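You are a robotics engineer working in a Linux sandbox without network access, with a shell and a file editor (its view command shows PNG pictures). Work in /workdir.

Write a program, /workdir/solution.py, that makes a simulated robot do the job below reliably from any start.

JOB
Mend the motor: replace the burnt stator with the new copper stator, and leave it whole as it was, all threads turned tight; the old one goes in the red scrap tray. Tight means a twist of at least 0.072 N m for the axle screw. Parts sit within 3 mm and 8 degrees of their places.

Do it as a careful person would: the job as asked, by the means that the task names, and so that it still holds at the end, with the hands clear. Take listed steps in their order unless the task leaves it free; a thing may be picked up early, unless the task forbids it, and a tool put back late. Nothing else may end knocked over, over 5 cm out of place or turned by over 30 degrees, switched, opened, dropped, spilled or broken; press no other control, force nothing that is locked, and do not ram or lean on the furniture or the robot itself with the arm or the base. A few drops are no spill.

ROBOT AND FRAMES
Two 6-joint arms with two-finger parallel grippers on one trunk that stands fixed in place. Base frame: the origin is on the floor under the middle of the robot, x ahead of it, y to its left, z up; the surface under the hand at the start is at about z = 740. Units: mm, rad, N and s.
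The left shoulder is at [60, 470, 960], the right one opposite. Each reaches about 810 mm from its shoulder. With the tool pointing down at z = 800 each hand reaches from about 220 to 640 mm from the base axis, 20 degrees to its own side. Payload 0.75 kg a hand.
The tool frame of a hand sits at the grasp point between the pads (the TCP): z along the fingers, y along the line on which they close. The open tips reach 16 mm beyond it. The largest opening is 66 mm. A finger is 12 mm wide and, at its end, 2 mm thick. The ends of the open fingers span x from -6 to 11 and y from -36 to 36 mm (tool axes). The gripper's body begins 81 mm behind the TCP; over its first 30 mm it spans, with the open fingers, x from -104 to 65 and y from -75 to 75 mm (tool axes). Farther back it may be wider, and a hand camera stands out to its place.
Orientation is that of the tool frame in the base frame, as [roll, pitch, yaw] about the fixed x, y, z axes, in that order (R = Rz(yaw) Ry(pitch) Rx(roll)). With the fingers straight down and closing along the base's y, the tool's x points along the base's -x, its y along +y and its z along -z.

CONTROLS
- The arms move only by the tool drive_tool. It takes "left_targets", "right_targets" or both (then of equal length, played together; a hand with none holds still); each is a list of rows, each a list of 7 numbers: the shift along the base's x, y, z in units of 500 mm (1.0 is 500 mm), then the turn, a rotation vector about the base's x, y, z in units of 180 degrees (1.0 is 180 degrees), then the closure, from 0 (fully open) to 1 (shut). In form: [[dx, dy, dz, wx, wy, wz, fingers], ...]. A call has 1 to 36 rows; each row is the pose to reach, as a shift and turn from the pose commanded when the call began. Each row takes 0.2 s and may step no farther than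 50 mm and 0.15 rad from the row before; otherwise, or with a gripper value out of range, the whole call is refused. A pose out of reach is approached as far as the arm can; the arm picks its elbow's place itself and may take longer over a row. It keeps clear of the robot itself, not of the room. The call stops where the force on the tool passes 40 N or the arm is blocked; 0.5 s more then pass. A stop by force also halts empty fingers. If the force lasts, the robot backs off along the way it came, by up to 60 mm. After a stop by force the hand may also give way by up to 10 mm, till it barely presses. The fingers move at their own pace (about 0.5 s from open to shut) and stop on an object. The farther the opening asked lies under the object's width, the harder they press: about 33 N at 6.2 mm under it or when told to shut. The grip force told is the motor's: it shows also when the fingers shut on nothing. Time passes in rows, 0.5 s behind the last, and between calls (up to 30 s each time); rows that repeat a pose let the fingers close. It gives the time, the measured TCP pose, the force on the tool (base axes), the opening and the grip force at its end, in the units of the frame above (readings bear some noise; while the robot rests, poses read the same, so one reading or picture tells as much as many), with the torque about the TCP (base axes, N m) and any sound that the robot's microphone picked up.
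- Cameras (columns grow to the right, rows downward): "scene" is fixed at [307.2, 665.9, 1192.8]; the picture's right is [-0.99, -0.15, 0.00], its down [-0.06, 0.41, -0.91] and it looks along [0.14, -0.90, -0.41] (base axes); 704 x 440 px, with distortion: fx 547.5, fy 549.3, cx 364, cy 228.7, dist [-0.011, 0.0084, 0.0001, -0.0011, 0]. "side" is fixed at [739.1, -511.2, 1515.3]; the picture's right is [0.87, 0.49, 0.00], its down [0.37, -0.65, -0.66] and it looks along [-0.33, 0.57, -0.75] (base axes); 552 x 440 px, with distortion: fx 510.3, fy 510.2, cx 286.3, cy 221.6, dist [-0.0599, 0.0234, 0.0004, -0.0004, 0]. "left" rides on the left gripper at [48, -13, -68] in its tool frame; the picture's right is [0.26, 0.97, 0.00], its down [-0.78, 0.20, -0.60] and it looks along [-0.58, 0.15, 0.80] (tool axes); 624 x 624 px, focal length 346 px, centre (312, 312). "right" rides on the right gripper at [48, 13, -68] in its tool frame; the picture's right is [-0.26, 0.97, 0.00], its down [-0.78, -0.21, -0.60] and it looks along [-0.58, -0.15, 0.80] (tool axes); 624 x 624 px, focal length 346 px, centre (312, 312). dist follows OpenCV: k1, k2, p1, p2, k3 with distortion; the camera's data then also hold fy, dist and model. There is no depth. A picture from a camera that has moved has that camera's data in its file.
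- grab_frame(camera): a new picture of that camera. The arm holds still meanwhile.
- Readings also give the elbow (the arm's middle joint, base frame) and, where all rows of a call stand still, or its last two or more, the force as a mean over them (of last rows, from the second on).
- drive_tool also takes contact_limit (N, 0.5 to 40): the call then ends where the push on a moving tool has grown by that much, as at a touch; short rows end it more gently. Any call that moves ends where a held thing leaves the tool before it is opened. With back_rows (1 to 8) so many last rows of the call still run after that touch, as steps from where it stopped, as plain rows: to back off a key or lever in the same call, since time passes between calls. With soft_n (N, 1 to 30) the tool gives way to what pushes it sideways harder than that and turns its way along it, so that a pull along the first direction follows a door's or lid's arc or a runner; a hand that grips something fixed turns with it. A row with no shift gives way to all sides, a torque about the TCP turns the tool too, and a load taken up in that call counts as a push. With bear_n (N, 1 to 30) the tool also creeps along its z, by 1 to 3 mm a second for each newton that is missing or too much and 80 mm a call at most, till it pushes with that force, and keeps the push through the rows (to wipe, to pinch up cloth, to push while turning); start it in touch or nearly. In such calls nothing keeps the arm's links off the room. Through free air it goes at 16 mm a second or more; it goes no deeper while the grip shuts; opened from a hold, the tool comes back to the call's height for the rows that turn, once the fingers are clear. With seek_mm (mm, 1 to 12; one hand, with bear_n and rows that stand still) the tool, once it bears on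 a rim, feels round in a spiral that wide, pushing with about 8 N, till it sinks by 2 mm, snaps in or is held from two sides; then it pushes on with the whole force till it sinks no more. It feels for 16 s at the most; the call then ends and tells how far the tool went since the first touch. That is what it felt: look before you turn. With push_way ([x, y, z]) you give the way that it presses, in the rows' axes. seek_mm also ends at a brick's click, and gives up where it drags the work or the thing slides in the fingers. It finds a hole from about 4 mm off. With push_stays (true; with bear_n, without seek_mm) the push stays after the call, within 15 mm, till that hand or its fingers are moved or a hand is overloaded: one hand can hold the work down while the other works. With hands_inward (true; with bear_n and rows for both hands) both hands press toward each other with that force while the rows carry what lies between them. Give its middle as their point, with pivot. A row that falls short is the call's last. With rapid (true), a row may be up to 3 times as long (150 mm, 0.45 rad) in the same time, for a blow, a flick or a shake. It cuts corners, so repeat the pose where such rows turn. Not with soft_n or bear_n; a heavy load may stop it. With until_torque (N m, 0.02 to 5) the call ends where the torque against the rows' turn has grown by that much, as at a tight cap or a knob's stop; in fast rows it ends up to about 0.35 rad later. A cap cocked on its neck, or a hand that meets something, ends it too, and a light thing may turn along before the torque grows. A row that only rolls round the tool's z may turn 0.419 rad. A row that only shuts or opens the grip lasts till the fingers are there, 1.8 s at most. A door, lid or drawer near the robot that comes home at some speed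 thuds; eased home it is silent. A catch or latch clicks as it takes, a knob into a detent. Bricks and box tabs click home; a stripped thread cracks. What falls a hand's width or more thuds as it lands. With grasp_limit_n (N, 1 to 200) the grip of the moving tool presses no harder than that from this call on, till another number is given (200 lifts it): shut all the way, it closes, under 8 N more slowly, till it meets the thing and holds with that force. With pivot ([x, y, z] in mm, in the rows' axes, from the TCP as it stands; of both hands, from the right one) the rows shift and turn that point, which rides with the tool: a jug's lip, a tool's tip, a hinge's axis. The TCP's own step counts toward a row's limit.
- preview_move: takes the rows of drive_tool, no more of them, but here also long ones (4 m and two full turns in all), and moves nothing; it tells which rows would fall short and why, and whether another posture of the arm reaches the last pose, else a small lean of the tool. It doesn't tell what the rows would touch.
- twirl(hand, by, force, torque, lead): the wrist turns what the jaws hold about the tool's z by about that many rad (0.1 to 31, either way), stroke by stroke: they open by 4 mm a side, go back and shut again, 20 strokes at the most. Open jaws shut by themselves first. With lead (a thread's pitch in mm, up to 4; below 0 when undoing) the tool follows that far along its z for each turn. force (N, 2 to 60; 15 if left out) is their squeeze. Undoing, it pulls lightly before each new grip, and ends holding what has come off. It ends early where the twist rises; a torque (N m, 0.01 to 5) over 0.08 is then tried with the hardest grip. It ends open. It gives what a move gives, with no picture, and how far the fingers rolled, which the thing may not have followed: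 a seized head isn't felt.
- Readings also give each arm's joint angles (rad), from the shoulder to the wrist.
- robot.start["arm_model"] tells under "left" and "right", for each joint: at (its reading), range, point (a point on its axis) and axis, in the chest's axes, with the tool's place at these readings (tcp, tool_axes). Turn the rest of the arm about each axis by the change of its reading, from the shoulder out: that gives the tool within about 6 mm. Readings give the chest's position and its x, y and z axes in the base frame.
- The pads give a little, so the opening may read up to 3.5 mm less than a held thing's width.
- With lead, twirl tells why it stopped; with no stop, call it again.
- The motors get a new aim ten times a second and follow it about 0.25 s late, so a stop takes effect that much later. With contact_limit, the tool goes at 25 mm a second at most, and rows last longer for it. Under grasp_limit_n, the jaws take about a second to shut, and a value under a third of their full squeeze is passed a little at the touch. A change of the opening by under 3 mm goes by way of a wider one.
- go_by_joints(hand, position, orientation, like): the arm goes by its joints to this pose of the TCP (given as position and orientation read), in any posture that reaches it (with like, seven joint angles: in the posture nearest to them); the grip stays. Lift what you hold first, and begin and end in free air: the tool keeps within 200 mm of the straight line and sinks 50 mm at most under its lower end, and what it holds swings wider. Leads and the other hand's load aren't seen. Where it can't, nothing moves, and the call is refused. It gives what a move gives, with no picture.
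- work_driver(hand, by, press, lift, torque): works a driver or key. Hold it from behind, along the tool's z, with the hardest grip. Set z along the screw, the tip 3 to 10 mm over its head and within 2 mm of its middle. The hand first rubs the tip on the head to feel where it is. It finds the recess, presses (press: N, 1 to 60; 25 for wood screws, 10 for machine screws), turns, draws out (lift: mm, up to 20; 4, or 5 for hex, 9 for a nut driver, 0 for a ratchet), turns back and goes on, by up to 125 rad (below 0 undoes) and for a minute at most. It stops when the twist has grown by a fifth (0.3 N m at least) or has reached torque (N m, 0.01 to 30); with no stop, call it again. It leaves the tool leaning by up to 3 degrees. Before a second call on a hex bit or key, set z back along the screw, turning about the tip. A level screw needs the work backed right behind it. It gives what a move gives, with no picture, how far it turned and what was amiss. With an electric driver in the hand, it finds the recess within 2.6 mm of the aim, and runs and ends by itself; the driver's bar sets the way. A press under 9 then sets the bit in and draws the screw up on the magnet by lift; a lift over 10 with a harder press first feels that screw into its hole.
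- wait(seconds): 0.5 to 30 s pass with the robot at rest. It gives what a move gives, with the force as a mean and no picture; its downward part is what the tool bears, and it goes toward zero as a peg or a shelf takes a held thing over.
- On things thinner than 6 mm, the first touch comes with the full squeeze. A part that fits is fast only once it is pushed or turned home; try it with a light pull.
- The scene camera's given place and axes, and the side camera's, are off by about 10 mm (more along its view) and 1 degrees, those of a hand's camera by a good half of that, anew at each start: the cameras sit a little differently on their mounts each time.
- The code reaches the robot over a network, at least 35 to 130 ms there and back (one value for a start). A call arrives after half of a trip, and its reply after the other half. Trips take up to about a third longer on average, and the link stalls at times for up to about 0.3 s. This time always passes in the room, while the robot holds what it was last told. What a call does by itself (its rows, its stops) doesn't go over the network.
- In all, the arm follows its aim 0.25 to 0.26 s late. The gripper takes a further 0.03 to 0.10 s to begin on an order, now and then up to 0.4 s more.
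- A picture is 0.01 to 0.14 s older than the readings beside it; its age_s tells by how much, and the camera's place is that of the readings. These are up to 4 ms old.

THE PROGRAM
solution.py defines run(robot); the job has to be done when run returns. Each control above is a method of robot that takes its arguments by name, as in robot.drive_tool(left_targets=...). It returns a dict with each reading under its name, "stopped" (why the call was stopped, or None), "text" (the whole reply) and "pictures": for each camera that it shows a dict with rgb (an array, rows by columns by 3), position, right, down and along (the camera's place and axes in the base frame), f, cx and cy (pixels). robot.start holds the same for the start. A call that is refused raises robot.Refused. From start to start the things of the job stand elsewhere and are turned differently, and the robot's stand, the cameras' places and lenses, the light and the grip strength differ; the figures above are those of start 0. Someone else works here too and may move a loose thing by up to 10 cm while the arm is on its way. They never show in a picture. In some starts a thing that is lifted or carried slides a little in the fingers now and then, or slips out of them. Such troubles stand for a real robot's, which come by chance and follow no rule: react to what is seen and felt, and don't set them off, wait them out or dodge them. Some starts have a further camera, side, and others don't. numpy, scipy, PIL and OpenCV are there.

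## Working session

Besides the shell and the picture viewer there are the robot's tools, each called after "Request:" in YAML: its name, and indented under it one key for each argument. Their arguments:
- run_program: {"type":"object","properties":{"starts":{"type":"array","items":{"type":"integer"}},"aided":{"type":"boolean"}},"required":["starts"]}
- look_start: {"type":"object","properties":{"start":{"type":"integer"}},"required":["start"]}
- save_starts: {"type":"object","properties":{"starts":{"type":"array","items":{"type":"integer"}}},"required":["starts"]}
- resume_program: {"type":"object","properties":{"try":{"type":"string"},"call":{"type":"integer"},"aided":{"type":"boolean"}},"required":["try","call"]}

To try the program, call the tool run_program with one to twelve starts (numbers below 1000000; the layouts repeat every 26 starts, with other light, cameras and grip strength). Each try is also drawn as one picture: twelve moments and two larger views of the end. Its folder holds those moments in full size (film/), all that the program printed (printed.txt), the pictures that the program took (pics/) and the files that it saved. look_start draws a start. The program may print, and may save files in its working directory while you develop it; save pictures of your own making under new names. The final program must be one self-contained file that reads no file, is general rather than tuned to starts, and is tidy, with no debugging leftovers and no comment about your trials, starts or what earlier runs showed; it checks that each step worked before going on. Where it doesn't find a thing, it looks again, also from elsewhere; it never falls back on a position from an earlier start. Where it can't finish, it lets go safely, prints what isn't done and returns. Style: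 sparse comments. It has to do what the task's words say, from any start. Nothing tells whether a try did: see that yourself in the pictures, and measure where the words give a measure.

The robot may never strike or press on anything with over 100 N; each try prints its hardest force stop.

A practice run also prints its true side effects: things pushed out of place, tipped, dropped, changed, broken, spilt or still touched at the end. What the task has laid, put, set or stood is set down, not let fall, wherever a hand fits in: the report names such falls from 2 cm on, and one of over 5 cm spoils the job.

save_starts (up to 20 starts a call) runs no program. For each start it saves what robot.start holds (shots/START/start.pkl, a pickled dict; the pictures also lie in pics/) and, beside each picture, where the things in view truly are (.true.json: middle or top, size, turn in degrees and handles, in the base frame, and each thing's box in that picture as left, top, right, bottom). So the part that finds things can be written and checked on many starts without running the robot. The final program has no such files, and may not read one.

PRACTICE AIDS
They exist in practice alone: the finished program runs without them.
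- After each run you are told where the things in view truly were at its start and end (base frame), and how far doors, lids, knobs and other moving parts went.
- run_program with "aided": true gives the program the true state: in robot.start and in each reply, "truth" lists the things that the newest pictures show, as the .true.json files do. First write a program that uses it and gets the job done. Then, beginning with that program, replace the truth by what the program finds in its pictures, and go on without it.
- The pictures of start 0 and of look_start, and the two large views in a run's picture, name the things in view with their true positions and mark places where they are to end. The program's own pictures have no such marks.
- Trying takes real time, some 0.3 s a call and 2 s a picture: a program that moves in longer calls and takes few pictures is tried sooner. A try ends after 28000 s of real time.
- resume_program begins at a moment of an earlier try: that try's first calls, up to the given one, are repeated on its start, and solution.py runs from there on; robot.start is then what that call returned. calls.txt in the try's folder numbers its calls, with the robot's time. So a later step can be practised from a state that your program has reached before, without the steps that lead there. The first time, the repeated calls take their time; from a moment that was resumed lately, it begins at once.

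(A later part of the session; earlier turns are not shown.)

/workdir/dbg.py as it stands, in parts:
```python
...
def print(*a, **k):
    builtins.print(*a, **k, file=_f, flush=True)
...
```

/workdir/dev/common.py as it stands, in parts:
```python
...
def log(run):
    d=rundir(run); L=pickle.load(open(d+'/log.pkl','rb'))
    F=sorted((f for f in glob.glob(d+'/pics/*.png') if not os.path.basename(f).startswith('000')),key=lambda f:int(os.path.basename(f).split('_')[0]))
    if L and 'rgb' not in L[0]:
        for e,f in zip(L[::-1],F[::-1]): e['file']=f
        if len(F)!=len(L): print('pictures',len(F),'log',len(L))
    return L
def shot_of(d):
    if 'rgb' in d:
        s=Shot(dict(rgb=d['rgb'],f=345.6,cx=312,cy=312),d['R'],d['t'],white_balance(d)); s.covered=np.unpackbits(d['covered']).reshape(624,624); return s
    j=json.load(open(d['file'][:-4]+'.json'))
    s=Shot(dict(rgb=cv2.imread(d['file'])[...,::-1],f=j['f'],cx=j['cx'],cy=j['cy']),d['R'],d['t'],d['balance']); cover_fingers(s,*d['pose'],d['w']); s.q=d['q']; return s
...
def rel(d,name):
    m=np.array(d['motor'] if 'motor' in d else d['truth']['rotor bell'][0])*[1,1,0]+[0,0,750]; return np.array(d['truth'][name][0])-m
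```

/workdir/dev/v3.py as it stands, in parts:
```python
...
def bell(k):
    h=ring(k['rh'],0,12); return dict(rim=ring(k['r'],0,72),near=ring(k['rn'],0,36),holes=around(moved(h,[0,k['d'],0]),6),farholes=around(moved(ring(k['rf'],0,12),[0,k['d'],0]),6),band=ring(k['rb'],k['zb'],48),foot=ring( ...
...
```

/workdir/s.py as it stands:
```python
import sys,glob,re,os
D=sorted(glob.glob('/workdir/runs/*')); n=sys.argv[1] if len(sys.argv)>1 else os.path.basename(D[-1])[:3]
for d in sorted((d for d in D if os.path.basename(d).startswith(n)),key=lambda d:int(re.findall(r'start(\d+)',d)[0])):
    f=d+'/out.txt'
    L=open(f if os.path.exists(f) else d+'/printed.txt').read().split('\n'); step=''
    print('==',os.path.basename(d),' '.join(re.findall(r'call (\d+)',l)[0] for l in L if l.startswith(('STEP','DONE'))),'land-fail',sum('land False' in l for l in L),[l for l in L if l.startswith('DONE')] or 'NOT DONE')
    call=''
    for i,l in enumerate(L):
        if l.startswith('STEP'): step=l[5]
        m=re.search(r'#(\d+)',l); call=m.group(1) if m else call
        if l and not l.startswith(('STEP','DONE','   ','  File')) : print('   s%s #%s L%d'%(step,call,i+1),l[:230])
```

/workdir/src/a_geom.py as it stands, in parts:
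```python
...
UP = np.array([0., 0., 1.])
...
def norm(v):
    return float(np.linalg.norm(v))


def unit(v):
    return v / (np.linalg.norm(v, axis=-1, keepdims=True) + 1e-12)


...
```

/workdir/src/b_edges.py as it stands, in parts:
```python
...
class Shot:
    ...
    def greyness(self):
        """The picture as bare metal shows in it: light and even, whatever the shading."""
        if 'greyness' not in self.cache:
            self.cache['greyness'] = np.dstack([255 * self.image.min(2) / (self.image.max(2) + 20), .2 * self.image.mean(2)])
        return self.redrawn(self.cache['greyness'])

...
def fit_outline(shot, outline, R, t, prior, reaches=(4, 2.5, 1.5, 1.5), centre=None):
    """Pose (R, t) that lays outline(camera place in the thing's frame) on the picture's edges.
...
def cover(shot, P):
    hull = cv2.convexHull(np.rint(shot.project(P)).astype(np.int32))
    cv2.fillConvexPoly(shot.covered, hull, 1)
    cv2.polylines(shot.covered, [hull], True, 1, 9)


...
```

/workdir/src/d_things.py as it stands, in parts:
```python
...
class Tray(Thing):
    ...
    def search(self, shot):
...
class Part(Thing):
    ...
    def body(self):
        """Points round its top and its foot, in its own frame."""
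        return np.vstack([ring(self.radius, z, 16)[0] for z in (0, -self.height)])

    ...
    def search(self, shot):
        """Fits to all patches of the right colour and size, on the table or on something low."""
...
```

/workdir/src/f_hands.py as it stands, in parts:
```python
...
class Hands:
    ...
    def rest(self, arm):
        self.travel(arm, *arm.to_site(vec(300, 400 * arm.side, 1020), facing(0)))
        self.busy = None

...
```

```bash
cd /workdir && python3 s.py | grep -v "s8 " | cut -c1-200 | head -40; sed -n '/STEP 7/,/STEP 8/p' runs/037_start2/out.txt | cut -c1-170
```

```text
== 037_start0 0 34 104 128 151 180 223 256 283 land-fail 0 NOT DONE
== 037_start2 0 34 108 133 156 180 238 355 454 land-fail 0 NOT DONE
   s6 #263 L213 the bearing doesn't sit on the axle; trying again
   s6 #300 L246 the bearing doesn't sit on the axle; trying again
   s7 #371 L330 can't see how the rotor bell lies in the fingers; trying again
   s7 #387 L347 the rotor bell doesn't sit on the axle; trying again
== 037_start6 0 34 112 136 159 281 316 344 380 601 605 land-fail 3 ['DONE call 605, 917 s, real 1385 s']
   s4 #201 L137   #201 312s drive_tool {} stopped in row 1 (left hand): the held thing left the tool; the commanded pose is now the measured one []
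   s4 #201 L138 the burnt stator slipped out of the fingers; trying again
   s4 #201 L139   HUNT burnt stator [-179.2   143.59   32.61]
   s4 #227 L159 the burnt stator has been moved; trying again
   s4 #227 L160   HUNT burnt stator [-178.37  144.67    8.78]
   s4 #248 L178 the burnt stator has been moved; trying again
   s4 #248 L179   HUNT burnt stator [-178.57  144.9     9.29]
== 037_start8 0 34 105 130 154 179 243 266 288 land-fail 0 NOT DONE
STEP 7 put on the rotor bell: call 355, 480 s, real 731 s
    grasp right rotor bell [0.03 1.05 0.  ]
    grasp left rotor bell [0.43 5.24 0.1 ]
    grasp right rotor bell [0.03 1.05 0.  ]
    #357 travel right 1 [-115.   -3.   67.] yaw 65 lean 0 miss [-1.  0. -1.]
      #358 fit rotor bell m0.44 s0.83 n88 [-115.25   -5.32   23.44] d [ 1.03 -0.01 -0.52] [ 0.4 -0.4] y4.1 TRUE [-114.   -5.    6.] y-122 t0 (0)
      land True 1 at [-113.94   -2.62   45.44] miss [-0.36 -0.46  1.29] [ 0.1 -0.3  0.2] sag [ -1. -18. -12.   3.   4.  -1.]
      #360 fit rotor bell m0.44 s0.81 n85 [-115.33   -5.21   23.36] d [-0.08  0.11 -0.08] [ 0.5 -0.5] y1.7 TRUE [-114.   -5.    6.] y-122 t0 (0)
      land True 1 at [-113.91   -2.57   21.36] miss [-0.08 -0.19 -0.42] [0.  0.1 0.1] sag [ -1. -18. -12.   2.   4.   1.]
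      #362 fit rotor bell m0.47 s0.75 n73 [-115.14   -5.18   22.63] d [ 0.19  0.04 -0.73] [ 0.6 -0.7] y4.0 TRUE [-114.   -5.    6.] y-122 t0 (0)
    #363 gripped [-113.08   -2.79   20.91] w 48.3
    lifted [-113.97   -4.67   37.43] w 48.3 held [ 3.08  0.   -1.72]
      #365 fit rotor bell m0.37 s0.82 n65 [-115.32   -7.19   38.96] d [ 0.09  0.18 -0.22] [ 0.6 -0.2] y4.9 TRUE [-115.   -7.   22.] y-122 t1 (0)
      #365 fit rotor bell m0.38 s0.68 n53 [-115.36   -7.14   39.18] d [-0.04  0.04  0.22] [-0.1  0.1] y5.5 TRUE [-115.   -7.   22.] y-122 t1 (0)
      held [ 2.85  0.07 -1.72] [ 0.1 -0.4] w 48.3
    #367 travel right 2 [  1.   1. 109.] yaw 59 lean 0 miss [-1. -3. -2.]
      #368 fit rotor bell m0.33 s0.77 n60 [ -2.04  -3.69 109.33] d [-0.01  0.05 -0.16] [0.1 0.1] y0.7 TRUE [-1. -3. 92.] y-125 t1 (0)
      #368 fit rotor bell m0.34 s0.79 n62 [ -2.06  -3.76 109.52] d [-0.01 -0.07  0.19] [-0.2  0.5] y0.8 TRUE [-1. -3. 92.] y-125 t1 (0)
      held [ 2.88  0.08 -1.75] [ 0.1 -0.4] w 48.3
      shift [ 0.54 -0.14 -0.2 ]
      land True 2 at [ 0.47  1.47 78.23] miss [ 0.02 -0.15 -0.58] [ 0.1 -0.2  0.1] sag [  0. -17. -23.   1.  12.   1.]
      #371 fit rotor bell NONE [-0.98 -1.16 79.41] TRUE [ 0. -1. 61.] y-123 t0 (0)
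can't see how the rotor bell lies in the fingers; trying again
      #373 fit rotor bell m0.35 s0.76 n59 [ -1.95  -3.7  120.62] d [ 0.    0.03 -0.06] [-0.6  0.1] y2.8 TRUE [ -1.  -3. 103.] y-123 t1 (0)
      #373 fit rotor bell m0.35 s0.78 n61 [ -1.95  -3.7  120.63] d [-0.   -0.    0.01] [-0.6  0.1] y2.9 TRUE [ -1.  -3. 103.] y-123 t1 (0)
      held [ 2.85  0.09 -1.7 ] [ 0.1 -0.4] w 48.3
    #374 travel right 1 [  0.   1. 109.] yaw 61 lean 0 miss [-1.  0.  2.]
      #375 fit rotor bell m0.35 s0.74 n58 [ -1.99  -0.9  112.8 ] d [-0.11 -0.01  0.22] [-0.5  0.2] y2.3 TRUE [-1.  0. 95.] y-123 t1 (0)
      #375 fit rotor bell m0.34 s0.74 n58 [ -1.9   -0.85 112.52] d [ 0.09  0.05 -0.28] [0.2 0. ] y2.3 TRUE [-1.  0. 95.] y-123 t1 (0)
      held [ 2.83  0.12 -1.64] [ 0.3 -0.6] w 48.3
      shift [-0.25  0.06 -0.34]
      land True 5 at [ 0.47  1.4  78.33] miss [-0.26 -0.    1.19] [-0.1 -0.1  0.2] sag [  1. -13. -32.   1.  15.   3.]
      #381 fit rotor bell m0.35 s0.74 n58 [-1.24 -1.06 81.23] d [ 0.02 -0.05  0.04] [0.  0.1] y4.7 TRUE [ 0.  0. 64.] y-122 t1 (0)
      #381 fit rotor bell m0.35 s0.74 n58 [-1.23 -1.03 81.2 ] d [ 0.01  0.03 -0.03] [-0. -0.] y4.7 TRUE [ 0.  0. 64.] y-122 t1 (0)
      held [ 2.84  0.09 -1.65] [ 0.2 -0.6] w 48.3
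      shift [ 0.2  -0.13 -0.29]
    #383 release at [-0.51  0.43 58.26] F [1.3, 3.8, 1.3]
      shift [ 0.15  0.58 -0.37]
      #387 fit rotor bell m0.45 s0.82 n85 [-0.95 -1.12 61.68] d [-0.83 -2.24  0.43] [-0.7  0.6] y5.1 TRUE [ 0.  0. 42.] y-121 t0 (0)
the rotor bell doesn't sit on the axle; trying again
    grasp right rotor bell [0.09 1.05 0.  ]
    grasp left rotor bell [1.61 5.24 0.4 ]
    grasp right rotor bell [0.09 1.05 0.  ]
    #392 travel right 1 [  0.   2. 105.] yaw 65 lean 0 miss [-1.  1.  3.]
      #393 fit rotor bell m0.78 s0.86 n91 [-1.35 -1.08 61.58] d [-0.4   0.04 -0.1 ] [-0.7  0.7] y17.9 TRUE [ 0.  0. 42.] y-121 t0 (0)
      land True 1 at [-0.72  1.85 83.58] miss [-0.7   0.17  1.5 ] [0.  0.1 0. ] sag [  1. -13. -32.   0.  14.   3.]
      #395 fit rotor bell m0.95 s0.90 n95 [-1.17 -1.14 61.32] d [ 0.18 -0.05 -0.26] [-0.4  0.2] y28.6 TRUE [ 0.  0. 42.] y-121 t0 (0)
      land True 4 at [-1.09  1.86 59.32] miss [0.49 0.42 0.36] [-0.2  0.2  0.1] sag [  1. -16. -21.   1.   7.   2.]
      #400 fit rotor bell m0.94 s0.93 n90 [-0.74 -1.23 60.63] d [ 0.42 -0.09 -0.69] [-0.3 -0. ] y28.8 TRUE [ 0.  0. 42.] y-121 t0 (0)
    #401 gripped [-0.38  2.13 57.62] w 48.1
    lifted [-1.55  1.01 72.38] w 48.0 held [ 3.37  0.   -3.  ]
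      #403 fit rotor bell m0.88 s0.95 n73 [-1.66 -1.91 74.79] d [-0.07  0.41 -0.64] [-0.  0.] y29.4 TRUE [-1. -1. 57.] y-121 t1 (0)
      #403 fit rotor bell m0.88 s0.86 n66 [-1.68 -1.97 74.96] d [-0.03 -0.05  0.17] [-0.5  0.2] y29.1 TRUE [-1. -1. 57.] y-121 t1 (0)
      held [ 3.01  0.09 -2.54] [ 0.2 -0.3] w 48.0
    #405 travel right 2 [  0.   2. 108.] yaw 62 lean 0 miss [-2. -1. -4.]
      #406 fit rotor bell m0.91 s0.96 n74 [ -2.53  -1.94 106.94] d [-0.04  0.02 -0.01] [-0.5  0.1] y2.6 TRUE [-2. -1. 89.] y-147 t1 (0)
      #406 fit rotor bell m0.91 s0.97 n75 [ -2.53  -1.95 106.94] d [ 0.01 -0.01  0.  ] [-0.5  0.1] y2.6 TRUE [-2. -1. 89.] y-147 t1 (0)
      held [ 3.02  0.13 -2.54] [ 0.3 -0.3] w 48.0
      shift [-0.25 -0.28 -0.25]
      land True 5 at [ 0.49  1.61 77.45] miss [-0.35  0.    0.71] [-0.1 -0.1  0.2] sag [  1. -15. -24.   2.   8.   3.]
      #412 fit rotor bell m0.87 s0.96 n74 [-1.29 -0.88 80.6 ] d [ 0.05  0.11 -0.11] [-0.1 -0.2] y2.8 TRUE [ 0.  0. 62.] y-147 t1 (0)
      #412 fit rotor bell m0.87 s0.95 n73 [-1.29 -0.89 80.62] d [ 0.   -0.01  0.01] [-0.1 -0.2] y2.8 TRUE [ 0.  0. 62.] y-147 t1 (0)
      held [ 2.9   0.13 -2.44] [ 0.4 -0.4] w 48.0
      shift [-0.09  0.49 -0.08]
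      land True 5 at [ 0.43  1.5  77.54] miss [-0.26  0.24 -0.53] [ 0.1 -0.   0.1] sag [  0. -15. -25.   1.  11.   2.]
      #421 fit rotor bell m0.88 s0.87 n68 [-1.05 -0.4  78.29] d [ 0.21  0.37 -1.18] [ 0.4 -0.1] y2.8 TRUE [ 0.  1. 59.] y-147 t0 (0)
      #421 fit rotor bell m0.87 s0.86 n67 [-1.04 -0.4  78.31] d [0.01 0.   0.02] [0.3 0. ] y2.7 TRUE [ 0.  1. 59.] y-147 t0 (0)
      held [ 2.46  0.1  -1.28] [ 0.3 -0.5] w 48.6
      shift [ 0.19 -0.02  0.05]
      land True 4 at [ 0.21  1.13 78.7 ] miss [-0.18  0.13 -0.08] [-0.1  0.2  0.1] sag [  0. -14. -27.   0.  11.   1.]
      #426 fit rotor bell m0.86 s0.92 n73 [-1.15 -0.83 79.8 ] d [ 0.02  0.03 -0.13] [ 0.2 -0. ] y2.7 TRUE [ 0.  0. 61.] y-147 t1 (0)
      #426 fit rotor bell m0.85 s0.91 n71 [-1.15 -0.83 79.84] d [-0.    0.    0.04] [0.  0.1] y2.6 TRUE [ 0.  0. 61.] y-147 t1 (0)
      held [ 2.41  0.1  -1.2 ] [ 0.4 -0.6] w 48.6
      shift [-0.1  -0.03 -0.32]
      land True 1 at [ 0.98  1.09 78.78] miss [-0.17  0.08 -0.5 ] [-0.2 -0.   0. ] sag [ -0. -14. -26.   1.  10.   1.]
      #431 fit rotor bell m0.87 s0.92 n72 [-0.41 -1.05 79.52] d [-0.05 -0.13  0.02] [-0.  -0.1] y2.6 TRUE [ 0.  0. 60.] y-147 t1 (0)
      #431 fit rotor bell m0.87 s0.92 n71 [-0.41 -1.04 79.53] d [-0.    0.    0.01] [-0.1 -0.1] y2.6 TRUE [ 0.  0. 60.] y-147 t1 (0)
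      held [ 2.55  0.08 -1.22] [ 0.4 -0.7] w 48.3
      shift [-0.25 -0.01  0.02]
      land True 1 at [ 0.63  1.91 78.74] miss [ 0.05 -0.4  -1.32] [-0.1  0.2  0.1] sag [  0. -15. -25.   1.   9.   1.]
      #436 fit rotor bell m0.89 s0.88 n69 [-0.26 -0.2  77.56] d [ 0.28  0.51 -1.13] [0.2 0.1] y3.1 TRUE [ 0.  1. 59.] y-147 t1 (0)
      #436 fit rotor bell m0.89 s0.83 n65 [-0.27 -0.2  77.59] d [-0.01 -0.    0.04] [0.1 0.2] y3.0 TRUE [ 0.  1. 59.] y-147 t1 (0)
      held [ 1.96  0.07 -0.14] [ 0.3 -0.9] w 48.1
      shift [ 0.22 -0.08 -0.29]
      land True 1 at [-0.43  1.39 79.83] miss [ 0.05 -0.51 -1.59] [-0.3  0.2 -0.1] sag [  0. -18. -22.   1.   7.   1.]
      #441 fit rotor bell m0.87 s0.83 n64 [-1.05 -0.48 80.05] d [0.31 0.33 1.62] [-5.1  3.4] y2.3 TRUE [-1.  0. 61.] y-148 t7 (0)
      held [ 1.56 -0.04 -1.77] [-0.2  4.7] w 48.2
      shift [ 0.18 -0.05  1.15]
      land True 4 at [-0.64  1.22 78.36] miss [0.08 0.5  0.44] [ 0.2 -0.2  0.2] sag [  0. -18. -22.   1.   8.   2.]
      #446 fit rotor bell m0.85 s0.92 n71 [-1.57 -0.23 80.63] d [-0.25 -0.42  0.21] [ 1.7 -1. ] y2.8 TRUE [ 0.  1. 62.] y-147 t2 (0)
      #446 fit rotor bell m0.85 s0.82 n64 [-1.75 -0.49 81.13] d [-0.19 -0.26  0.5 ] [ 0.7 -0.4] y3.3 TRUE [ 0.  1. 62.] y-147 t2 (0)
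      held [ 2.3   0.03 -2.55] [-0.3  4.2] w 48.2
      shift [-0.05 -0.68  0.28]
      land True 1 at [-0.19  1.86 77.63] miss [-0.38 -0.1  -0.61] [-0.2  0.2 -0.1] sag [  0. -19. -21.   2.   6.   2.]
      #448 fit rotor bell m0.85 s0.88 n68 [-1.61 -0.14 78.86] d [ 0.17  0.25 -0.54] [ 0.8 -0.5] y2.2 TRUE [ 0.  1. 61.] y-148 t1 (0)
      #448 fit rotor bell m0.86 s0.82 n63 [-1.72 -0.3  79.19] d [-0.11 -0.16  0.33] [ 0.2 -0.1] y2.2 TRUE [ 0.  1. 61.] y-148 t1 (0)
      held [ 2.21  0.02 -2.33] [-0.3  3.7] w 48.2
      shift [0.03 0.   0.03]
    #450 release at [-0.7   0.03 59.34] F [1.2, 2.6, 13.8]
      shift [-0.27 -0.05  0.34]
      #454 fit rotor bell m0.97 s0.91 n96 [-0.79 -0.55 60.32] d [-0.07 -0.2  -0.02] [-0.4  0.1] y2.0 TRUE [ 0.  0. 42.] y-148 t0 (0)
STEP 8 turn the screw tight: call 454, 607 s, real 1050 s
```

```bash
cd /workdir && sed -n '/STEP 6/,/STEP 7/p' runs/037_start2/out.txt | cut -c1-170 | head -64; grep "cal right" runs/037_start2/out.txt | tail -1; grep "shift" runs/037_start2/out.txt | awk -F'[][]' '{split($2,a," "); z+=a[3]; printf "%.1f ", z}'; cat dev/sheet.py
```

```text
STEP 6 put on the bearing: call 238, 345 s, real 459 s
    grasp right bearing [0.   1.05 0.  ]
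    grasp left bearing [inf  0.  0.]
    grasp right bearing [0.   1.05 0.  ]
    #241 travel right 2 [  19. -109.   55.] yaw 60 lean 0 miss [ 0. -1.  1.]
      #242 fit bearing m0.90 s0.93 n117 [  18.31 -112.1     3.15] d [ 0.44 -0.33  0.41] [-0.1  0. ] y-0.3 TRUE [  19. -111.   -5.] y-91 t0 (0)
      land True 1 at [  19.82 -109.51   34.15] miss [-0.17 -0.14  1.35] [-0.2  0.   0.3] sag [ -1. -21.  -6.   2.  -3.   2.]
      #244 fit bearing m0.93 s0.94 n119 [  18.34 -112.45    3.52] d [ 0.03 -0.34  0.37] [-0.1 -0. ] y-0.3 TRUE [  19. -111.   -5.] y-91 t0 (0)
      land True 1 at [  19.85 -109.86   10.52] miss [-0.03  0.26  1.1 ] [ 0.1 -0.3 -0.2] sag [ -1. -19.  -8.   3.  -0.  -0.]
      #246 fit bearing m0.95 s0.93 n117 [  18.47 -112.3     3.28] d [ 0.14  0.14 -0.24] [0.2 0.1] y-0.3 TRUE [  19. -111.   -5.] y-91 t0 (0)
    #247 gripped [  20.35 -109.3    11.54] w 21.5
    lifted [  19.95 -110.52   28.82] w 21.5 held [3.59 0.   8.24]
      #249 fit bearing m0.94 s0.85 n91 [  18.56 -113.18   20.27] d [ 0.41  0.46 -0.31] [-0.1  0.3] y-0.0 TRUE [  19. -112.   13.] y-90 t0 (0)
      #249 fit bearing m0.94 s0.85 n91 [  18.57 -113.18   20.28] d [ 0.01 -0.    0.  ] [-0.3  0.3] y-0.0 TRUE [  19. -112.   13.] y-90 t0 (0)
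      held [ 2.98 -0.13  8.55] [-0.2  0.3] w 21.5
    #252 travel right 3 [ 0.  2. 99.] yaw 60 lean 0 miss [-1. -1. -5.]
      #253 fit bearing m0.91 s0.86 n92 [-2.22 -1.48 85.44] d [ 0.    0.   -0.04] [-0.5  0. ] y0.0 TRUE [-2. -1. 78.] y-90 t0 (0)
      #253 fit bearing m0.91 s0.86 n92 [-2.22 -1.49 85.44] d [ 0.   -0.01  0.  ] [-0.4  0.2] y0.0 TRUE [-2. -1. 78.] y-90 t0 (0)
      held [ 2.98 -0.13  8.59] [-0.1  0.3] w 21.5
      shift [ 0.26 -0.03 -0.47]
      land True 2 at [ 0.45  2.17 86.6 ] miss [ 0.53 -0.08  2.35] [ 0.2 -0.1 -0.3] sag [ -0. -21. -12.   3.   2.  -1.]
      #256 fit bearing m0.92 s0.84 n90 [-0.35 -0.49 80.34] d [0.01 0.01 0.  ] [ 0.  -0.1] y-0.3 TRUE [ 0.  0. 72.] y-91 t0 (0)
      #256 fit bearing m0.92 s0.84 n90 [-0.35 -0.49 80.33] d [ 0.   -0.   -0.01] [ 0.1 -0.1] y-0.3 TRUE [ 0.  0. 72.] y-91 t0 (0)
      held [ 2.97 -0.14  8.59] [-0.1  0.3] w 21.5
      shift [-0.09  0.04  0.42]
    #259 release at [ 0.02 -0.18 54.41] F [4.2, 5.5, 14.8]
      shift [ 0.08  0.24 -0.33]
      #263 fit bearing m0.82 s0.87 n109 [-0.9  -1.1  56.95] d [-0.79 -0.91 -0.06] [ 0.3 -0. ] y-0.1 TRUE [ 0.  0. 48.] y-90 t0 (0)
the bearing doesn't sit on the axle; trying again
    grasp right bearing [0.25 1.05 0.  ]
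    grasp left bearing [1.97 5.24 0.4 ]
    grasp right bearing [0.25 1.05 0.  ]
    #268 travel right 1 [  1.   1. 109.] yaw 60 lean 0 miss [-0.  1. -0.]
      #269 fit bearing m0.84 s0.89 n112 [-0.75 -1.03 58.18] d [0.15 0.07 1.23] [-0. -0.] y-0.1 TRUE [ 0.  0. 48.] y-90 t0 (0)
      land True 1 at [ 0.76  1.57 89.18] miss [-0.82 -0.9  -3.29] [-0.3  0.3  0.1] sag [ -0. -22. -12.   3.   2.  -0.]
      #271 fit bearing m0.77 s0.86 n108 [-0.88 -1.13 56.22] d [-0.13 -0.1  -1.96] [0.  0.1] y-0.1 TRUE [ 0.  0. 48.] y-90 t0 (0)
      land True 2 at [ 0.62  1.47 63.22] miss [0.18 0.23 1.28] [ 0.1 -0.   0.3] sag [  0. -20. -14.   2.   3.   1.]
      #274 fit bearing m0.74 s0.81 n102 [-0.47 -0.76 55.56] d [ 0.41  0.37 -0.65] [0.1 0.1] y-0.1 TRUE [ 0.  0. 48.] y-90 t0 (0)
    #275 gripped [ 0.9  1.6 64.2] w 21.4
    lifted [ 0.27  0.86 80.08] w 21.4 held [2.75 0.   8.62]
      #277 fit bearing m0.90 s0.88 n94 [-0.96 -1.48 71.22] d [ 0.17  0.1  -0.25] [-0.4  0.2] y0.2 TRUE [ 0. -1. 64.] y-90 t0 (0)
      #277 fit bearing m0.90 s0.86 n92 [-0.96 -1.48 71.22] d [ 0. -0. -0.] [-0.4  0.3] y0.2 TRUE [ 0. -1. 64.] y-90 t0 (0)
      held [ 2.58 -0.1   8.88] [0.1 0.1] w 21.4
    #279 travel right 2 [ 0.  2. 99.] yaw 60 lean 0 miss [-0. -0. -4.]
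      #280 fit bearing m0.89 s0.85 n91 [-1.45 -0.85 86.01] d [-0.04 -0.03  0.06] [-0.2  0.2] y-0.3 TRUE [-1.  0. 78.] y-90 t0 (0)
      #280 fit bearing m0.89 s0.84 n90 [-1.45 -0.85 86.01] d [0. 0. 0.] [-0.2  0.2] y-0.3 TRUE [-1.  0. 78.] y-90 t0 (0)
      held [ 2.62 -0.08  8.81] [0.1 0.1] w 21.4
      shift [-0.03 -0.22 -0.  ]
      land True 6 at [ 0.34  1.85 86.82] miss [-0.06 -0.19 -1.55] [-0.3  0.1  0.1] sag [  0. -21. -15.   1.   3.   1.]
      #287 fit bearing m0.89 s0.87 n93 [-0.98 -0.7  76.52] d [-0.02 -0.02  0.06] [-0.2 -0. ] y0.1 TRUE [ 0.  0. 68.] y-90 t0 (0)
      #287 fit bearing m0.89 s0.87 n93 [-0.98 -0.71 76.54] d [-0.   -0.    0.02] [-0.3  0.1] y0.1 TRUE [ 0.  0. 68.] y-90 t0 (0)
      held [ 2.65 -0.07  8.74] [0.1 0.1] w 21.4
      shift [-0.16  0.22  0.29]
      land True 1 at [ 0.37  1.88 86.74] miss [ 0.49 -0.08  2.38] [ 0.1 -0.5 -0.1] sag [  0. -19. -18.   2.   5.   0.]
      #293 fit bearing m0.85 s0.86 n92 [-0.35 -0.54 80.44] d [-0.03 -0.03  0.08] [-0.1 -0.5] y-0.1 TRUE [ 0.  0. 72.] y-90 t0 (0)
      #293 fit bearing m0.85 s0.87 n93 [-0.34 -0.52 80.4 ] d [ 0.01  0.02 -0.04] [ 0.1 -0.5] y-0.1 TRUE [ 0.  0. 72.] y-90 t0 (0)
      held [ 2.67 -0.06  8.7 ] [0.1 0.1] w 21.4
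      shift [ 0.36 -0.25 -0.28]
    #296 release at [-0.15  0.14 54.26] F [1.9, 2.1, 11.7]
      shift [-0.12  0.2  -0.04]
      #300 fit bearing m0.79 s0.87 n110 [-0.97 -1.09 56.64] d [-0.61 -1.31  2.69] [ 0.4 -0.3] y-0.0 TRUE [ 0.  0. 48.] y-74 t0 (0)
the bearing doesn't sit on the axle; trying again
    grasp right bearing [0.26 1.05 0.  ]
    grasp left bearing [1.98 5.24 0.4 ]
    cal right 0.88 148 [ 0.02 -0.59  1.45] site [453.5  -33.56 747.92] [ 0.09 -0.07 -0.22  4.98  0.33  5.62]
0.0 0.6 0.5 0.8 1.1 1.2 0.9 1.4 1.1 1.1 0.6 1.1 1.1 1.0 0.9 0.9 0.9 0.8 0.8 0.8 0.3 -0.1 0.3 -0.0 -0.0 0.2 -0.0 -0.1 -0.3 0.2 0.2 0.2 0.1 0.1 1.0 1.5 1.7 1.4 1.2 0.8 0.5 0.2 -0.1 -0.2 -0.1 -0.4 -0.4 -0.7 0.5 0.7 0.8 1.1 0.4 0.4 1.1 exec(open('/workdir/dev/common.py').read())
# sheet.py run cols size cx,cy,half indices/tags
L=log(sys.argv[1]);cols=int(sys.argv[2]);size=int(sys.argv[3]);cx,cy,half=map(int,sys.argv[4].split(','))
idx=[]
for a in sys.argv[5:]:
    if a.lstrip('-').isdigit(): idx.append(int(a))
    elif a[0]=='#': idx+=[i for i,d in enumerate(L) if d['n']==int(a[1:])]
    elif ':' in a: idx+=list(range(len(L)))[slice(*[int(v) if v else None for v in a.split(':')])]
    else: idx+=[i for i,d in enumerate(L) if a in d['tag']]
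sheet([crop(shot_of(L[i]),(cx,cy),half,size,L[i].get('marks',()),'%d #%s %s'%(i,L[i].get('n'),L[i]['tag'])) for i in idx or range(len(L))],cols)
```

```bash
cd /workdir && cat > dev/t12.py <<'E'
import re,glob,numpy as np,sys
np.set_printoptions(precision=1,suppress=True,linewidth=200)
def v(s): return np.array(s.split(),float)
for d in sorted(sum((glob.glob('/workdir/runs/%s*'%a) for a in sys.argv[1:]),[])):
    z=0;rest=[];bell=[];bear=[];step=0;zs=[];scr=[]
    for l in open(d+'/out.txt'):
        if l.startswith('STEP'): step=int(l[5])
        if step==0: continue
        if step>3: break
        m=re.match(r'\s+shift \[(.*)\]',l)
        if m: z+=v(m[1])[2]; zs.append(z)
        m=re.search(r'pinch True \d+ w \S+ \[(.*?)\]',l)
        if m: rest.append(v(m[1])[2]+z)
        m=re.search(r'pinch .* rest (\S+)',l)
        if m and not rest: rest.append(float(m[1])+z)
        m=re.search(r'fit (rotor bell|bearing) m\S+ s\S+ n\d+ \[(.*?)\]',l)
        if m and np.hypot(*v(m[2])[:2])<4: (bell if m[1][0]=='r' else bear).append(v(m[2])[2]+z)
    print(d[-11:],'rest %.1f %.1f'%(np.median(rest),np.std(rest)),'bell',np.array(bell[:3]),'bearing',np.array(bear[:3]),'shift',np.array(zs[:8]).mean().round(1),np.array(zs[-6:]))
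E
python3 dev/t12.py 031 032 037
```

```text
/031_start1 rest 84.3 0.0 bell [60.4 60.3 60. ] bearing [55.4 55.2 54.8] shift 1.0 [1.  1.2 1.4 0.5 1.  1.3]
/032_start0 rest 85.0 0.0 bell [61.2 60.9 60.5] bearing [55.7 56.4 55.8] shift 1.6 [ 0.6  0.6  0.8 -0.1  1.   1.3]
032_start12 rest 84.2 0.0 bell [60.6 60.3 59.9] bearing [55.6 55.  54.6] shift 0.8 [1.  1.1 1.1 1.  0.9 1.3]
032_start14 rest 84.0 0.0 bell [60.5 60.3 60. ] bearing [55.9 55.7 54.6] shift 0.5 [0.7 0.9 1.  0.9 1.2 1.1]
032_start17 rest 85.0 0.0 bell [60.8 60.8 60.3] bearing [55.9 55.8 55.4] shift 1.5 [0.8 1.2 1.4 0.7 0.8 0.9]
/032_start2 rest 85.2 0.0 bell [61.7 61.3 61.1] bearing [56.4 55.7 55.5] shift 0.7 [0.8 1.  1.2 1.  0.9 0.7]
032_start25 rest 81.8 0.0 bell [59.7 59.5 59.4] bearing [54.8 54.6 54.2] shift -0.2 [ 0.2  0.6  0.6 -0.   0.2  0.5]
/032_start6 rest 83.4 0.0 bell [59.6 59.  58.8] bearing [56.4 54.4 53.7] shift -0.2 [1.8 1.1 0.4 0.4 0.2 0. ]
/032_start8 rest 85.0 0.0 bell [60.8 60.8 60.5] bearing [] shift 0.5 [0.6 1.  1.4 1.7 2.  2. ]
/037_start0 rest 84.9 0.1 bell [60.5 61.5 60.5] bearing [56.  55.9 57.1] shift 1.5 [0.2 1.1 1.  0.1 0.6 1.2]
/037_start2 rest 85.4 0.1 bell [61.5 60.8 61.1] bearing [56.8 56.1 55.5] shift 1.0 [1.1 0.6 1.1 1.1 1.  0.9]
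/037_start6 rest 83.9 0.1 bell [59.6 59.6 59.6] bearing [55.4 55.3 53.9] shift 0.9 [0.4 0.7 1.  0.9 1.2 0.8]
/037_start8 rest 84.8 0.1 bell [60.7 60.5 60.2] bearing [55.8 56.2 56. ] shift 0.3 [0.6 0.8 1.2 0.3 0.7 1.8]
```

```bash
cd /workdir && python3 dev/sheet.py 037_start2 4 440 312,330,230 '#153' '#263' '#256' '#381' '#412' '#421' '#441' '#454' '#387' -1 -2 '#41'
```

```text
(no output)
```

View /workdir/m.png

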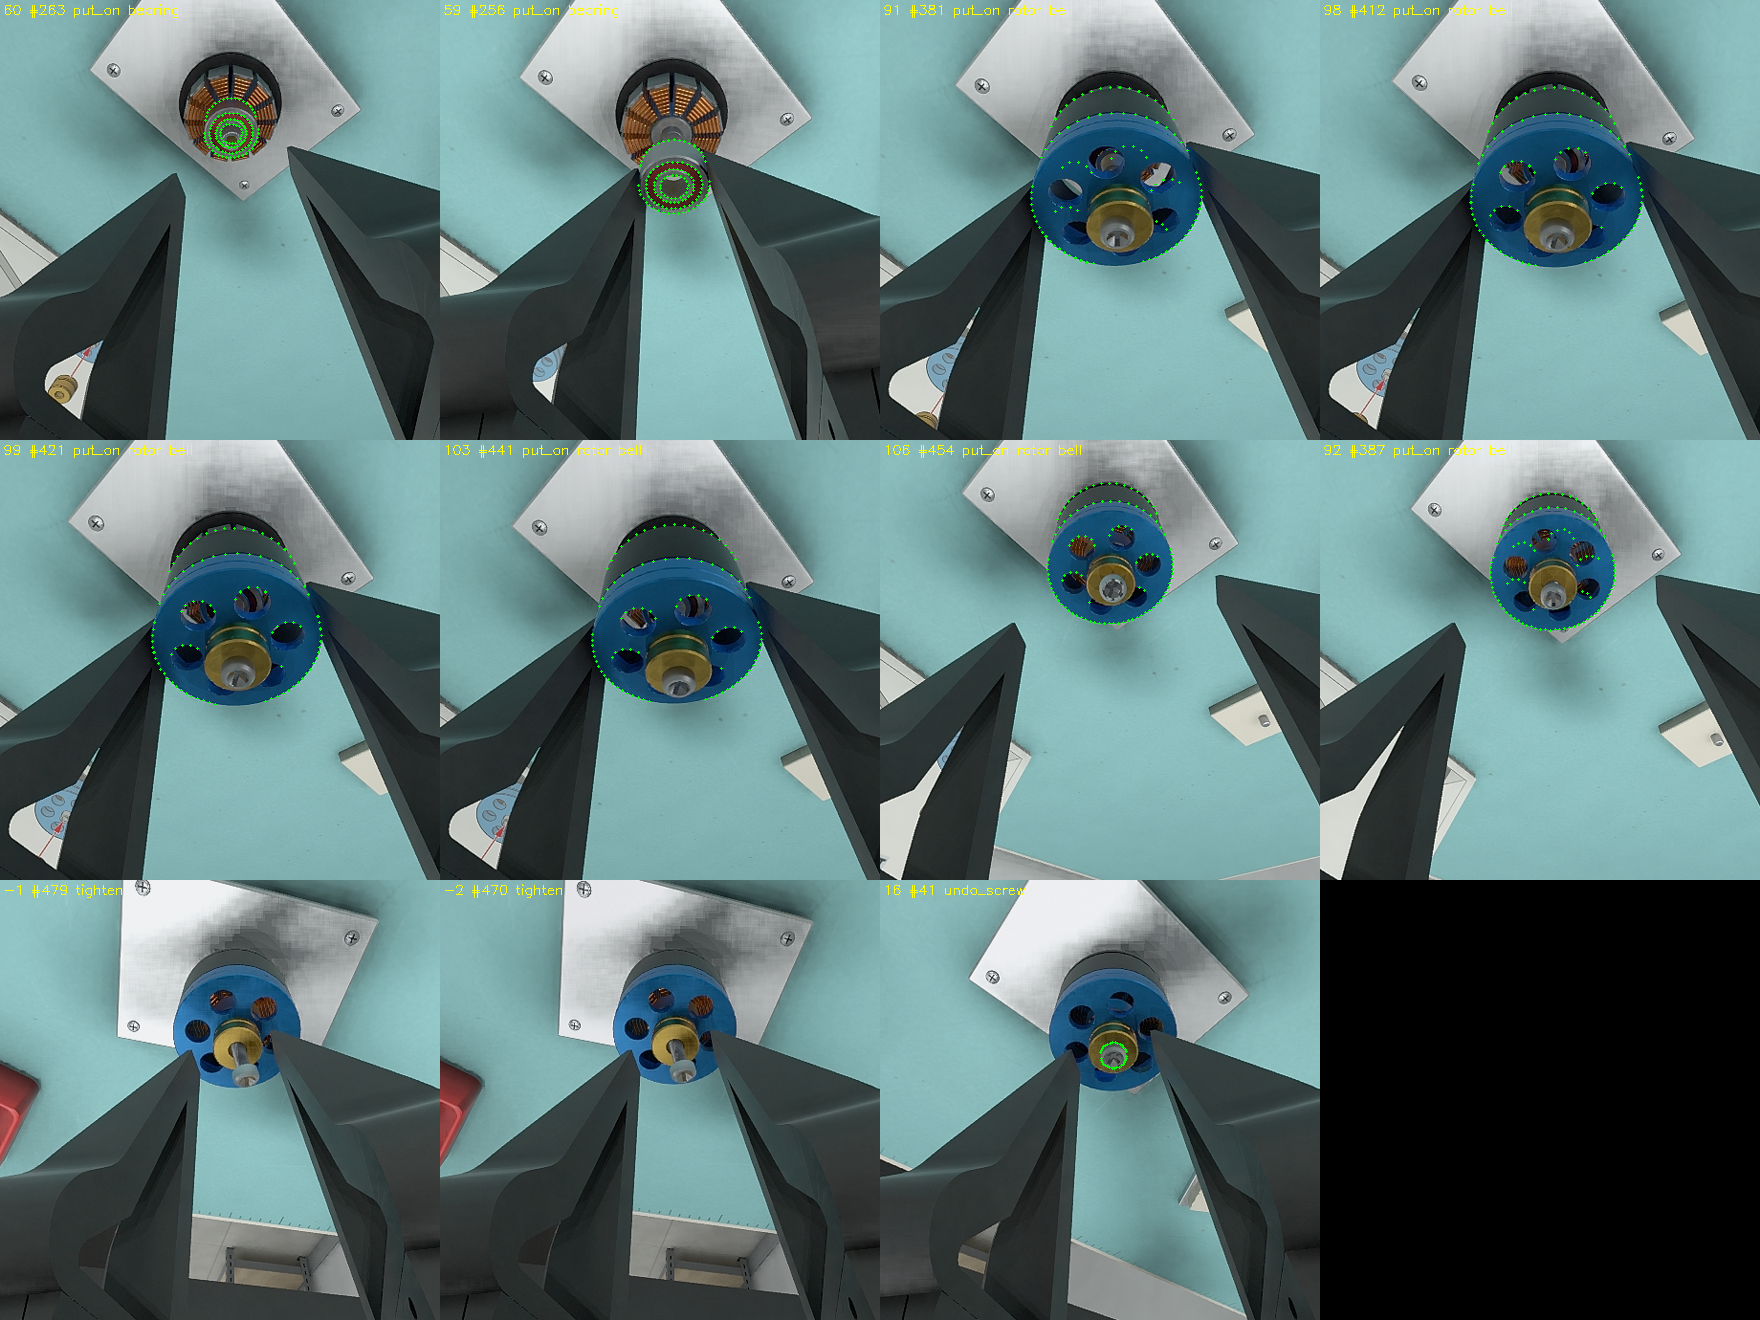

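```bash
cd /workdir && cat > dev/t13.py <<'E'
exec(open('/workdir/dev/common.py').read())
CL={'rotor bell':(Bell,'rotor bell',16),'bearing':(Bearing,'ball bearing',5.5),'copper stator':(NewStator,'copper stator',8.5)}
ALL={}
for r in ('031_start1','037_start0','037_start2','037_start6','037_start8','032_start12','032_start14','032_start17','032_start25'):
    L=log(r)
    first=next(d for d in L if d['tag']=='take_off rotor bell')
    zb=first['fits'][0][2][2]
    z0=first['site'][1][2]+zb-59.1
    out={}
    for d in L:
        if not d['fits'] or d['tag']=='survey' or d['hand']!='right': continue
        name,R,t=d['fits'][-1]
        if name not in CL or norm(t[:2])>8: continue
        s=shot_of(d); dz=z0-d['site'][1][2]; s.t=s.t-dz*UP; t=t-dz*UP
        part=CL[name][0](); 
        if d['load']: cover(s,part.body()*1.05@R.T+t)
        f=fit_outline(s.greyness(), base_outline, np.eye(3), np.zeros(3), [2, 2, .01, .002, .002, .01], (9, 6, 4, 2.5, 1.5, 1.5))
        u=unit((t-s.t)*[1,1,0]); true=rel(d,CL[name][1])+CL[name][2]*UP
        row=[]
        for e in (t-f.t-true, t+dz*UP-true): row+=[e@u,np.cross(u,e)[2],e[2]]
        out.setdefault((name,'held' if d['load'] else 'seated'),[]).append(row+[f.share,f.count])
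    print(r)
    for k,v in sorted(out.items()): print('   %-28s'%(k,),len(v),np.mean(v,0),np.std(v,0)[:2]); ALL.setdefault(k,[]).append(np.mean(v,0))
for k,v in sorted(ALL.items()): print('%-28s'%(k,),len(v),np.mean(v,0)[:6],np.std(v,0)[:6])
E
python3 dev/t13.py; sed -n 135,182p runs/037_start6/out.txt | grep -v "land" | cut -c1-170
```

```text
031_start1
   ('bearing', 'held')          2 [-0.09 -0.31  0.68 -0.13 -0.27  0.92  0.88 83.5 ] [0.19 0.  ]
   ('bearing', 'seated')        4 [-0.68 -0.34  0.33 -0.73 -0.18  0.86  0.8  77.5 ] [0.35 0.22]
   ('copper stator', 'held')    2 [ 0.42 -0.15 -0.41  0.39 -0.07 -0.07  0.81 73.5 ] [0.36 0.06]
   ('copper stator', 'seated')  1 [ 0.1  -0.19 -0.29  0.07 -0.09  0.15  0.86 88.  ] [0. 0.]
   ('rotor bell', 'held')       2 [-0.9  -0.17  0.19 -0.87 -0.01  0.94  0.76 63.  ] [0.33 0.06]
   ('rotor bell', 'seated')     4 [-0.58 -0.08  0.95 -0.6  -0.12  1.13  0.86 89.75] [0.15 0.09]
037_start0
   ('bearing', 'held')          4 [-0.41 -0.27  0.82 -0.52 -0.38  1.61  0.67 75.25] [0.26 0.27]
   ('bearing', 'seated')        4 [-0.93  0.09  1.34 -1.01  0.02  2.29  0.63 68.5 ] [0.39 0.26]
   ('copper stator', 'held')    4 [ 0.05  0.35  0.41 -0.16  0.18  1.22  0.69 74.5 ] [0.84 0.15]
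   ('copper stator', 'seated')  1 [ 0.22  0.22 -0.49 -0.23  0.23  0.7   0.69 75.  ] [0. 0.]
   ('rotor bell', 'held')       2 [-0.91  0.32  1.37 -0.82  0.17  2.32  0.7  69.5 ] [0.58 0.28]
   ('rotor bell', 'seated')     4 [-1.05 -0.43  1.42 -0.98 -0.29  2.19  0.69 78.5 ] [0.49 0.12]
037_start2
   ('bearing', 'held')          16 [-0.35  0.16  0.21 -0.98  0.13  2.27  0.77 82.75] [0.49 0.5 ]
   ('bearing', 'seated')        12 [-0.65  0.    0.59 -1.29  0.03  2.64  0.79 84.58] [0.38 0.18]
   ('copper stator', 'held')    2 [ 0.22  0.32 -0.83 -0.16  0.79  0.78  0.71 74.5 ] [0.31 0.4 ]
   ('copper stator', 'seated')  1 [ 0.24 -0.25 -0.6  -0.6  -0.23  1.43  0.82 86.  ] [0. 0.]
   ('rotor bell', 'held')       14 [-1.12  0.12  0.27 -1.35  0.14  2.36  0.78 72.  ] [0.46 0.34]
   ('rotor bell', 'seated')     8 [-1.05 -0.04  0.96 -1.47  0.38  2.76  0.77 83.25] [0.41 0.05]
037_start6
   ('bearing', 'held')          2 [ -0.1    0.1    0.03  -0.12   0.1    0.04   0.94 102.  ] [0.11 0.75]
   ('bearing', 'seated')        4 [-0.37  0.01  0.84 -0.45 -0.06  0.59  0.87 92.25] [0.16 0.05]
   ('copper stator', 'held')    3 [ 0.12  0.07  0.07  0.13  0.05 -0.02  0.97 99.33] [0.44 0.15]
   ('copper stator', 'seated')  1 [ -0.34   0.08   0.94  -0.42   0.26   1.45   0.93 102.  ] [0. 0.]
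   ('rotor bell', 'held')       3 [-0.29 -0.08  0.52 -0.29 -0.14  0.52  0.94 80.  ] [0.24 0.39]
   ('rotor bell', 'seated')     4 [ -0.76  -0.18   1.24  -0.74  -0.25   0.99   0.96 107.75] [0.04 0.12]
037_start8
   ('bearing', 'held')          2 [-0.34 -0.25  0.59 -0.35 -0.08  1.43  0.82 87.5 ] [0.22 0.34]
   ('bearing', 'seated')        4 [-0.64 -0.38  0.73 -0.63 -0.16  1.57  0.78 80.75] [0.2  0.28]
   ('copper stator', 'held')    4 [ 0.29 -0.11 -0.15  0.28 -0.03  0.36  0.89 89.5 ] [0.47 0.56]
   ('copper stator', 'seated')  1 [-0.75 -0.43 -0.46 -0.77 -0.32  0.65  0.76 84.  ] [0. 0.]
   ('rotor bell', 'held')       2 [-0.55 -0.46  0.67 -0.77 -0.18  1.99  0.79 71.  ] [0.46 0.61]
   ('rotor bell', 'seated')     4 [-0.77 -0.19  0.92 -0.82 -0.23  1.66  0.82 90.25] [0.26 0.13]
032_start12
   ('bearing', 'seated')        3 [-0.99  0.07  0.09 -0.98  0.16  0.51  0.85 89.33] [0.07 0.03]
   ('rotor bell', 'seated')     3 [-1.04  0.21  0.8  -1.02  0.25  1.2   0.86 94.33] [0.05 0.05]
032_start14
   ('bearing', 'seated')        3 [-0.94 -0.28  0.48 -0.94 -0.2   0.84  0.87 83.33] [0.13 0.  ]
   ('rotor bell', 'seated')     3 [-0.83 -0.05  0.84 -0.81  0.03  1.42  0.86 90.  ] [0.07 0.06]
032_start17
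   ('bearing', 'seated')        3 [-0.79 -0.5   0.5  -0.83 -0.36  1.38  0.77 83.67] [0.1  0.06]
   ('rotor bell', 'seated')     3 [-0.75 -0.01  0.97 -0.81 -0.03  1.51  0.83 94.33] [0.05 0.02]
032_start25
   ('bearing', 'seated')        3 [-1.15 -0.22  0.4  -1.18 -0.3   0.78  0.86 93.67] [0.05 0.05]
   ('rotor bell', 'seated')     6 [ -0.84  -0.01   0.84  -0.86  -0.03   0.99   0.92 104.83] [0.06 0.08]
('bearing', 'held')          5 [-0.26 -0.11  0.47 -0.42 -0.1   1.25] [0.14 0.2  0.3  0.32 0.2  0.75]
('bearing', 'seated')        9 [-0.79 -0.17  0.59 -0.89 -0.12  1.27] [0.22 0.21 0.34 0.25 0.16 0.72]
('copper stator', 'held')    5 [ 0.22  0.09 -0.18  0.1   0.18  0.45] [0.13 0.21 0.42 0.23 0.32 0.49]
('copper stator', 'seated')  5 [-0.1  -0.11 -0.18 -0.39 -0.03  0.88] [0.39 0.23 0.57 0.29 0.24 0.5 ]
('rotor bell', 'held')       5 [-0.75 -0.06  0.61 -0.82 -0.    1.63] [0.3  0.26 0.42 0.34 0.14 0.76]
('rotor bell', 'seated')     9 [-0.85 -0.09  0.99 -0.9  -0.03  1.54] [0.15 0.16 0.19 0.23 0.21 0.56]
    lifted [-178.06  141.84   31.83] w 41.3 held [2.77 0.   4.44]
    spot left 0.57 [-98.76 270.26  -6.  ]
  #201 312s drive_tool {} stopped in row 1 (left hand): the held thing left the tool; the commanded pose is now the measured one []
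the burnt stator slipped out of the fingers; trying again
  HUNT burnt stator [-179.2   143.59   32.61]
    #205 travel left 1 [-195.  169.  120.] yaw -57 lean 0 miss [-0. -2. -6.]
      #207 fit burnt stator m0.68 s0.58 n42 [ 19.31 -16.18  16.84] d [-4.17  6.19  4.84] [-0.5 -0.1] y0.1 TRUE [-177.  144.   -1.] y-89 t0 (0)
      #207 fit burnt stator NONE [-126.7    15.73   12.  ] TRUE [-177.  144.   -1.] y-89 t0 (0)
      #207 fit burnt stator m0.99 s0.90 n65 [-178.88  146.05   10.23] d [ 0.29 -0.5  -1.77] [-0.   0.3] y0.1 TRUE [-177.  144.   -1.] y-89 t0 (0)
    #208 travel left 1 [-215.  496.  272.] yaw -1 lean 0 miss [-3. -0. -3.]
    #209 travel right 2 [-198.  111.   75.] yaw 62 lean 0 miss [-1. -2. -3.]
      #211 fit burnt stator m0.98 s0.82 n59 [-176.37  145.56    5.49] d [ 2.5  -0.49 -4.74] [-0.4  0.2] y0.1 TRUE [-177.  144.   -1.] y-89 t0 (0)
    #212 travel right 1 [-219.  147.   75.] yaw -1 lean 0 miss [-1. -2. -2.]
      #213 fit burnt stator m0.99 s0.88 n63 [-176.03  144.41    4.72] d [ 2.85 -1.64 -5.51] [-0.1  0.6] y0.1 TRUE [-177.  144.   -1.] y-89 t0 (0)
    grasp right burnt stator [0.07 0.52 0.  ]
    grasp left burnt stator [0.02 5.24 0.  ]
    grasp left burnt stator [0.02 5.24 0.  ]
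    #215 travel right 1 [-211. -302.  273.] yaw -1 lean 0 miss [-3. -2.  3.]
    #216 travel left 2 [-175.  142.   53.] yaw -60 lean 0 miss [-1.  2. -8.]
      #217 fit burnt stator m0.97 s0.62 n45 [-175.73  143.19    2.95] d [ 0.3  -1.22 -1.77] [-0.1 -0.2] y0.2 TRUE [-177.  144.   -1.] y-89 t0 (0)
      #220 fit burnt stator m0.99 s0.69 n50 [-176.    141.57    3.22] d [-0.26 -1.62  0.28] [-0.2  0.3] y0.2 TRUE [-177.  144.   -1.] y-89 t0 (0)
      #227 fit burnt stator m1.00 s0.68 n49 [-178.37  144.67    8.78] d [-2.38  3.1   5.56] [-0.2  0.1] y-2.3 TRUE [-177.  144.   -1.] y-89 t0 (0)
the burnt stator has been moved; trying again
  HUNT burnt stator [-178.37  144.67    8.78]
    #231 travel left 1 [-195.  170.  120.] yaw -57 lean 0 miss [-1. -1. -6.]
      #232 fit burnt stator NONE [ 25.34 -24.03  12.  ] TRUE [-177.  144.   -1.] y-89 t0 (0)
      #232 fit burnt stator NONE [-125.57   14.43   12.  ] TRUE [-177.  144.   -1.] y-89 t0 (0)
      #232 fit burnt stator m0.99 s0.89 n64 [-178.35  145.15   10.14] d [ 0.32 -0.59 -1.86] [0.1 0.2] y-2.3 TRUE [-177.  144.   -1.] y-89 t0 (0)
    #233 travel left 1 [-215.  496.  272.] yaw -1 lean 0 miss [-5.  1. -7.]
    #234 travel right 2 [-197.  110.   75.] yaw 62 lean 0 miss [-1. -3. -4.]
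      #235 fit burnt stator m0.98 s0.86 n62 [-176.1   145.4     5.56] d [ 2.25  0.25 -4.58] [-0.2  0.3] y-2.3 TRUE [-177.  144.   -1.] y-89 t0 (0)
    grasp right burnt stator [0.1  0.52 0.  ]
    grasp left burnt stator [0.03 5.24 0.  ]
    grasp left burnt stator [0.03 5.24 0.  ]
    #237 travel right 1 [-211. -302.  273.] yaw -1 lean 0 miss [-2.  2.  2.]
    #238 travel left 2 [-175.  143.   54.] yaw -62 lean 0 miss [-2.  4. -9.]
      #239 fit burnt stator m0.97 s0.75 n54 [-176.79  144.67    3.68] d [-0.69 -0.72 -1.88] [ 0.2 -0.2] y-2.9 TRUE [-177.  144.   -1.] y-89 t0 (0)
      #242 fit burnt stator m0.96 s0.68 n49 [-176.82  144.66    4.44] d [-0.03 -0.01  0.77] [ 0.1 -0.1] y-2.9 TRUE [-177.  144.   -1.] y-89 t0 (0)
      #248 fit burnt stator m1.00 s0.75 n54 [-178.57  144.9     9.29] d [-1.75  0.24  4.84] [-0.3  0. ] y-2.0 TRUE [-177.  144.   -1.] y-89 t0 (0)
the burnt stator has been moved; trying again
  HUNT burnt stator [-178.57  144.9     9.29]
    #252 travel left 1 [-195.  170.  120.] yaw -57 lean 0 miss [ 0.  1. -6.]
      #253 fit burnt stator NONE [ 22.17 -19.42  12.  ] TRUE [-177.  144.   -1.] y-89 t0 (0)
      #253 fit burnt stator NONE [-125.74   15.18   12.  ] TRUE [-177.  144.   -1.] y-89 t0 (0)
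```

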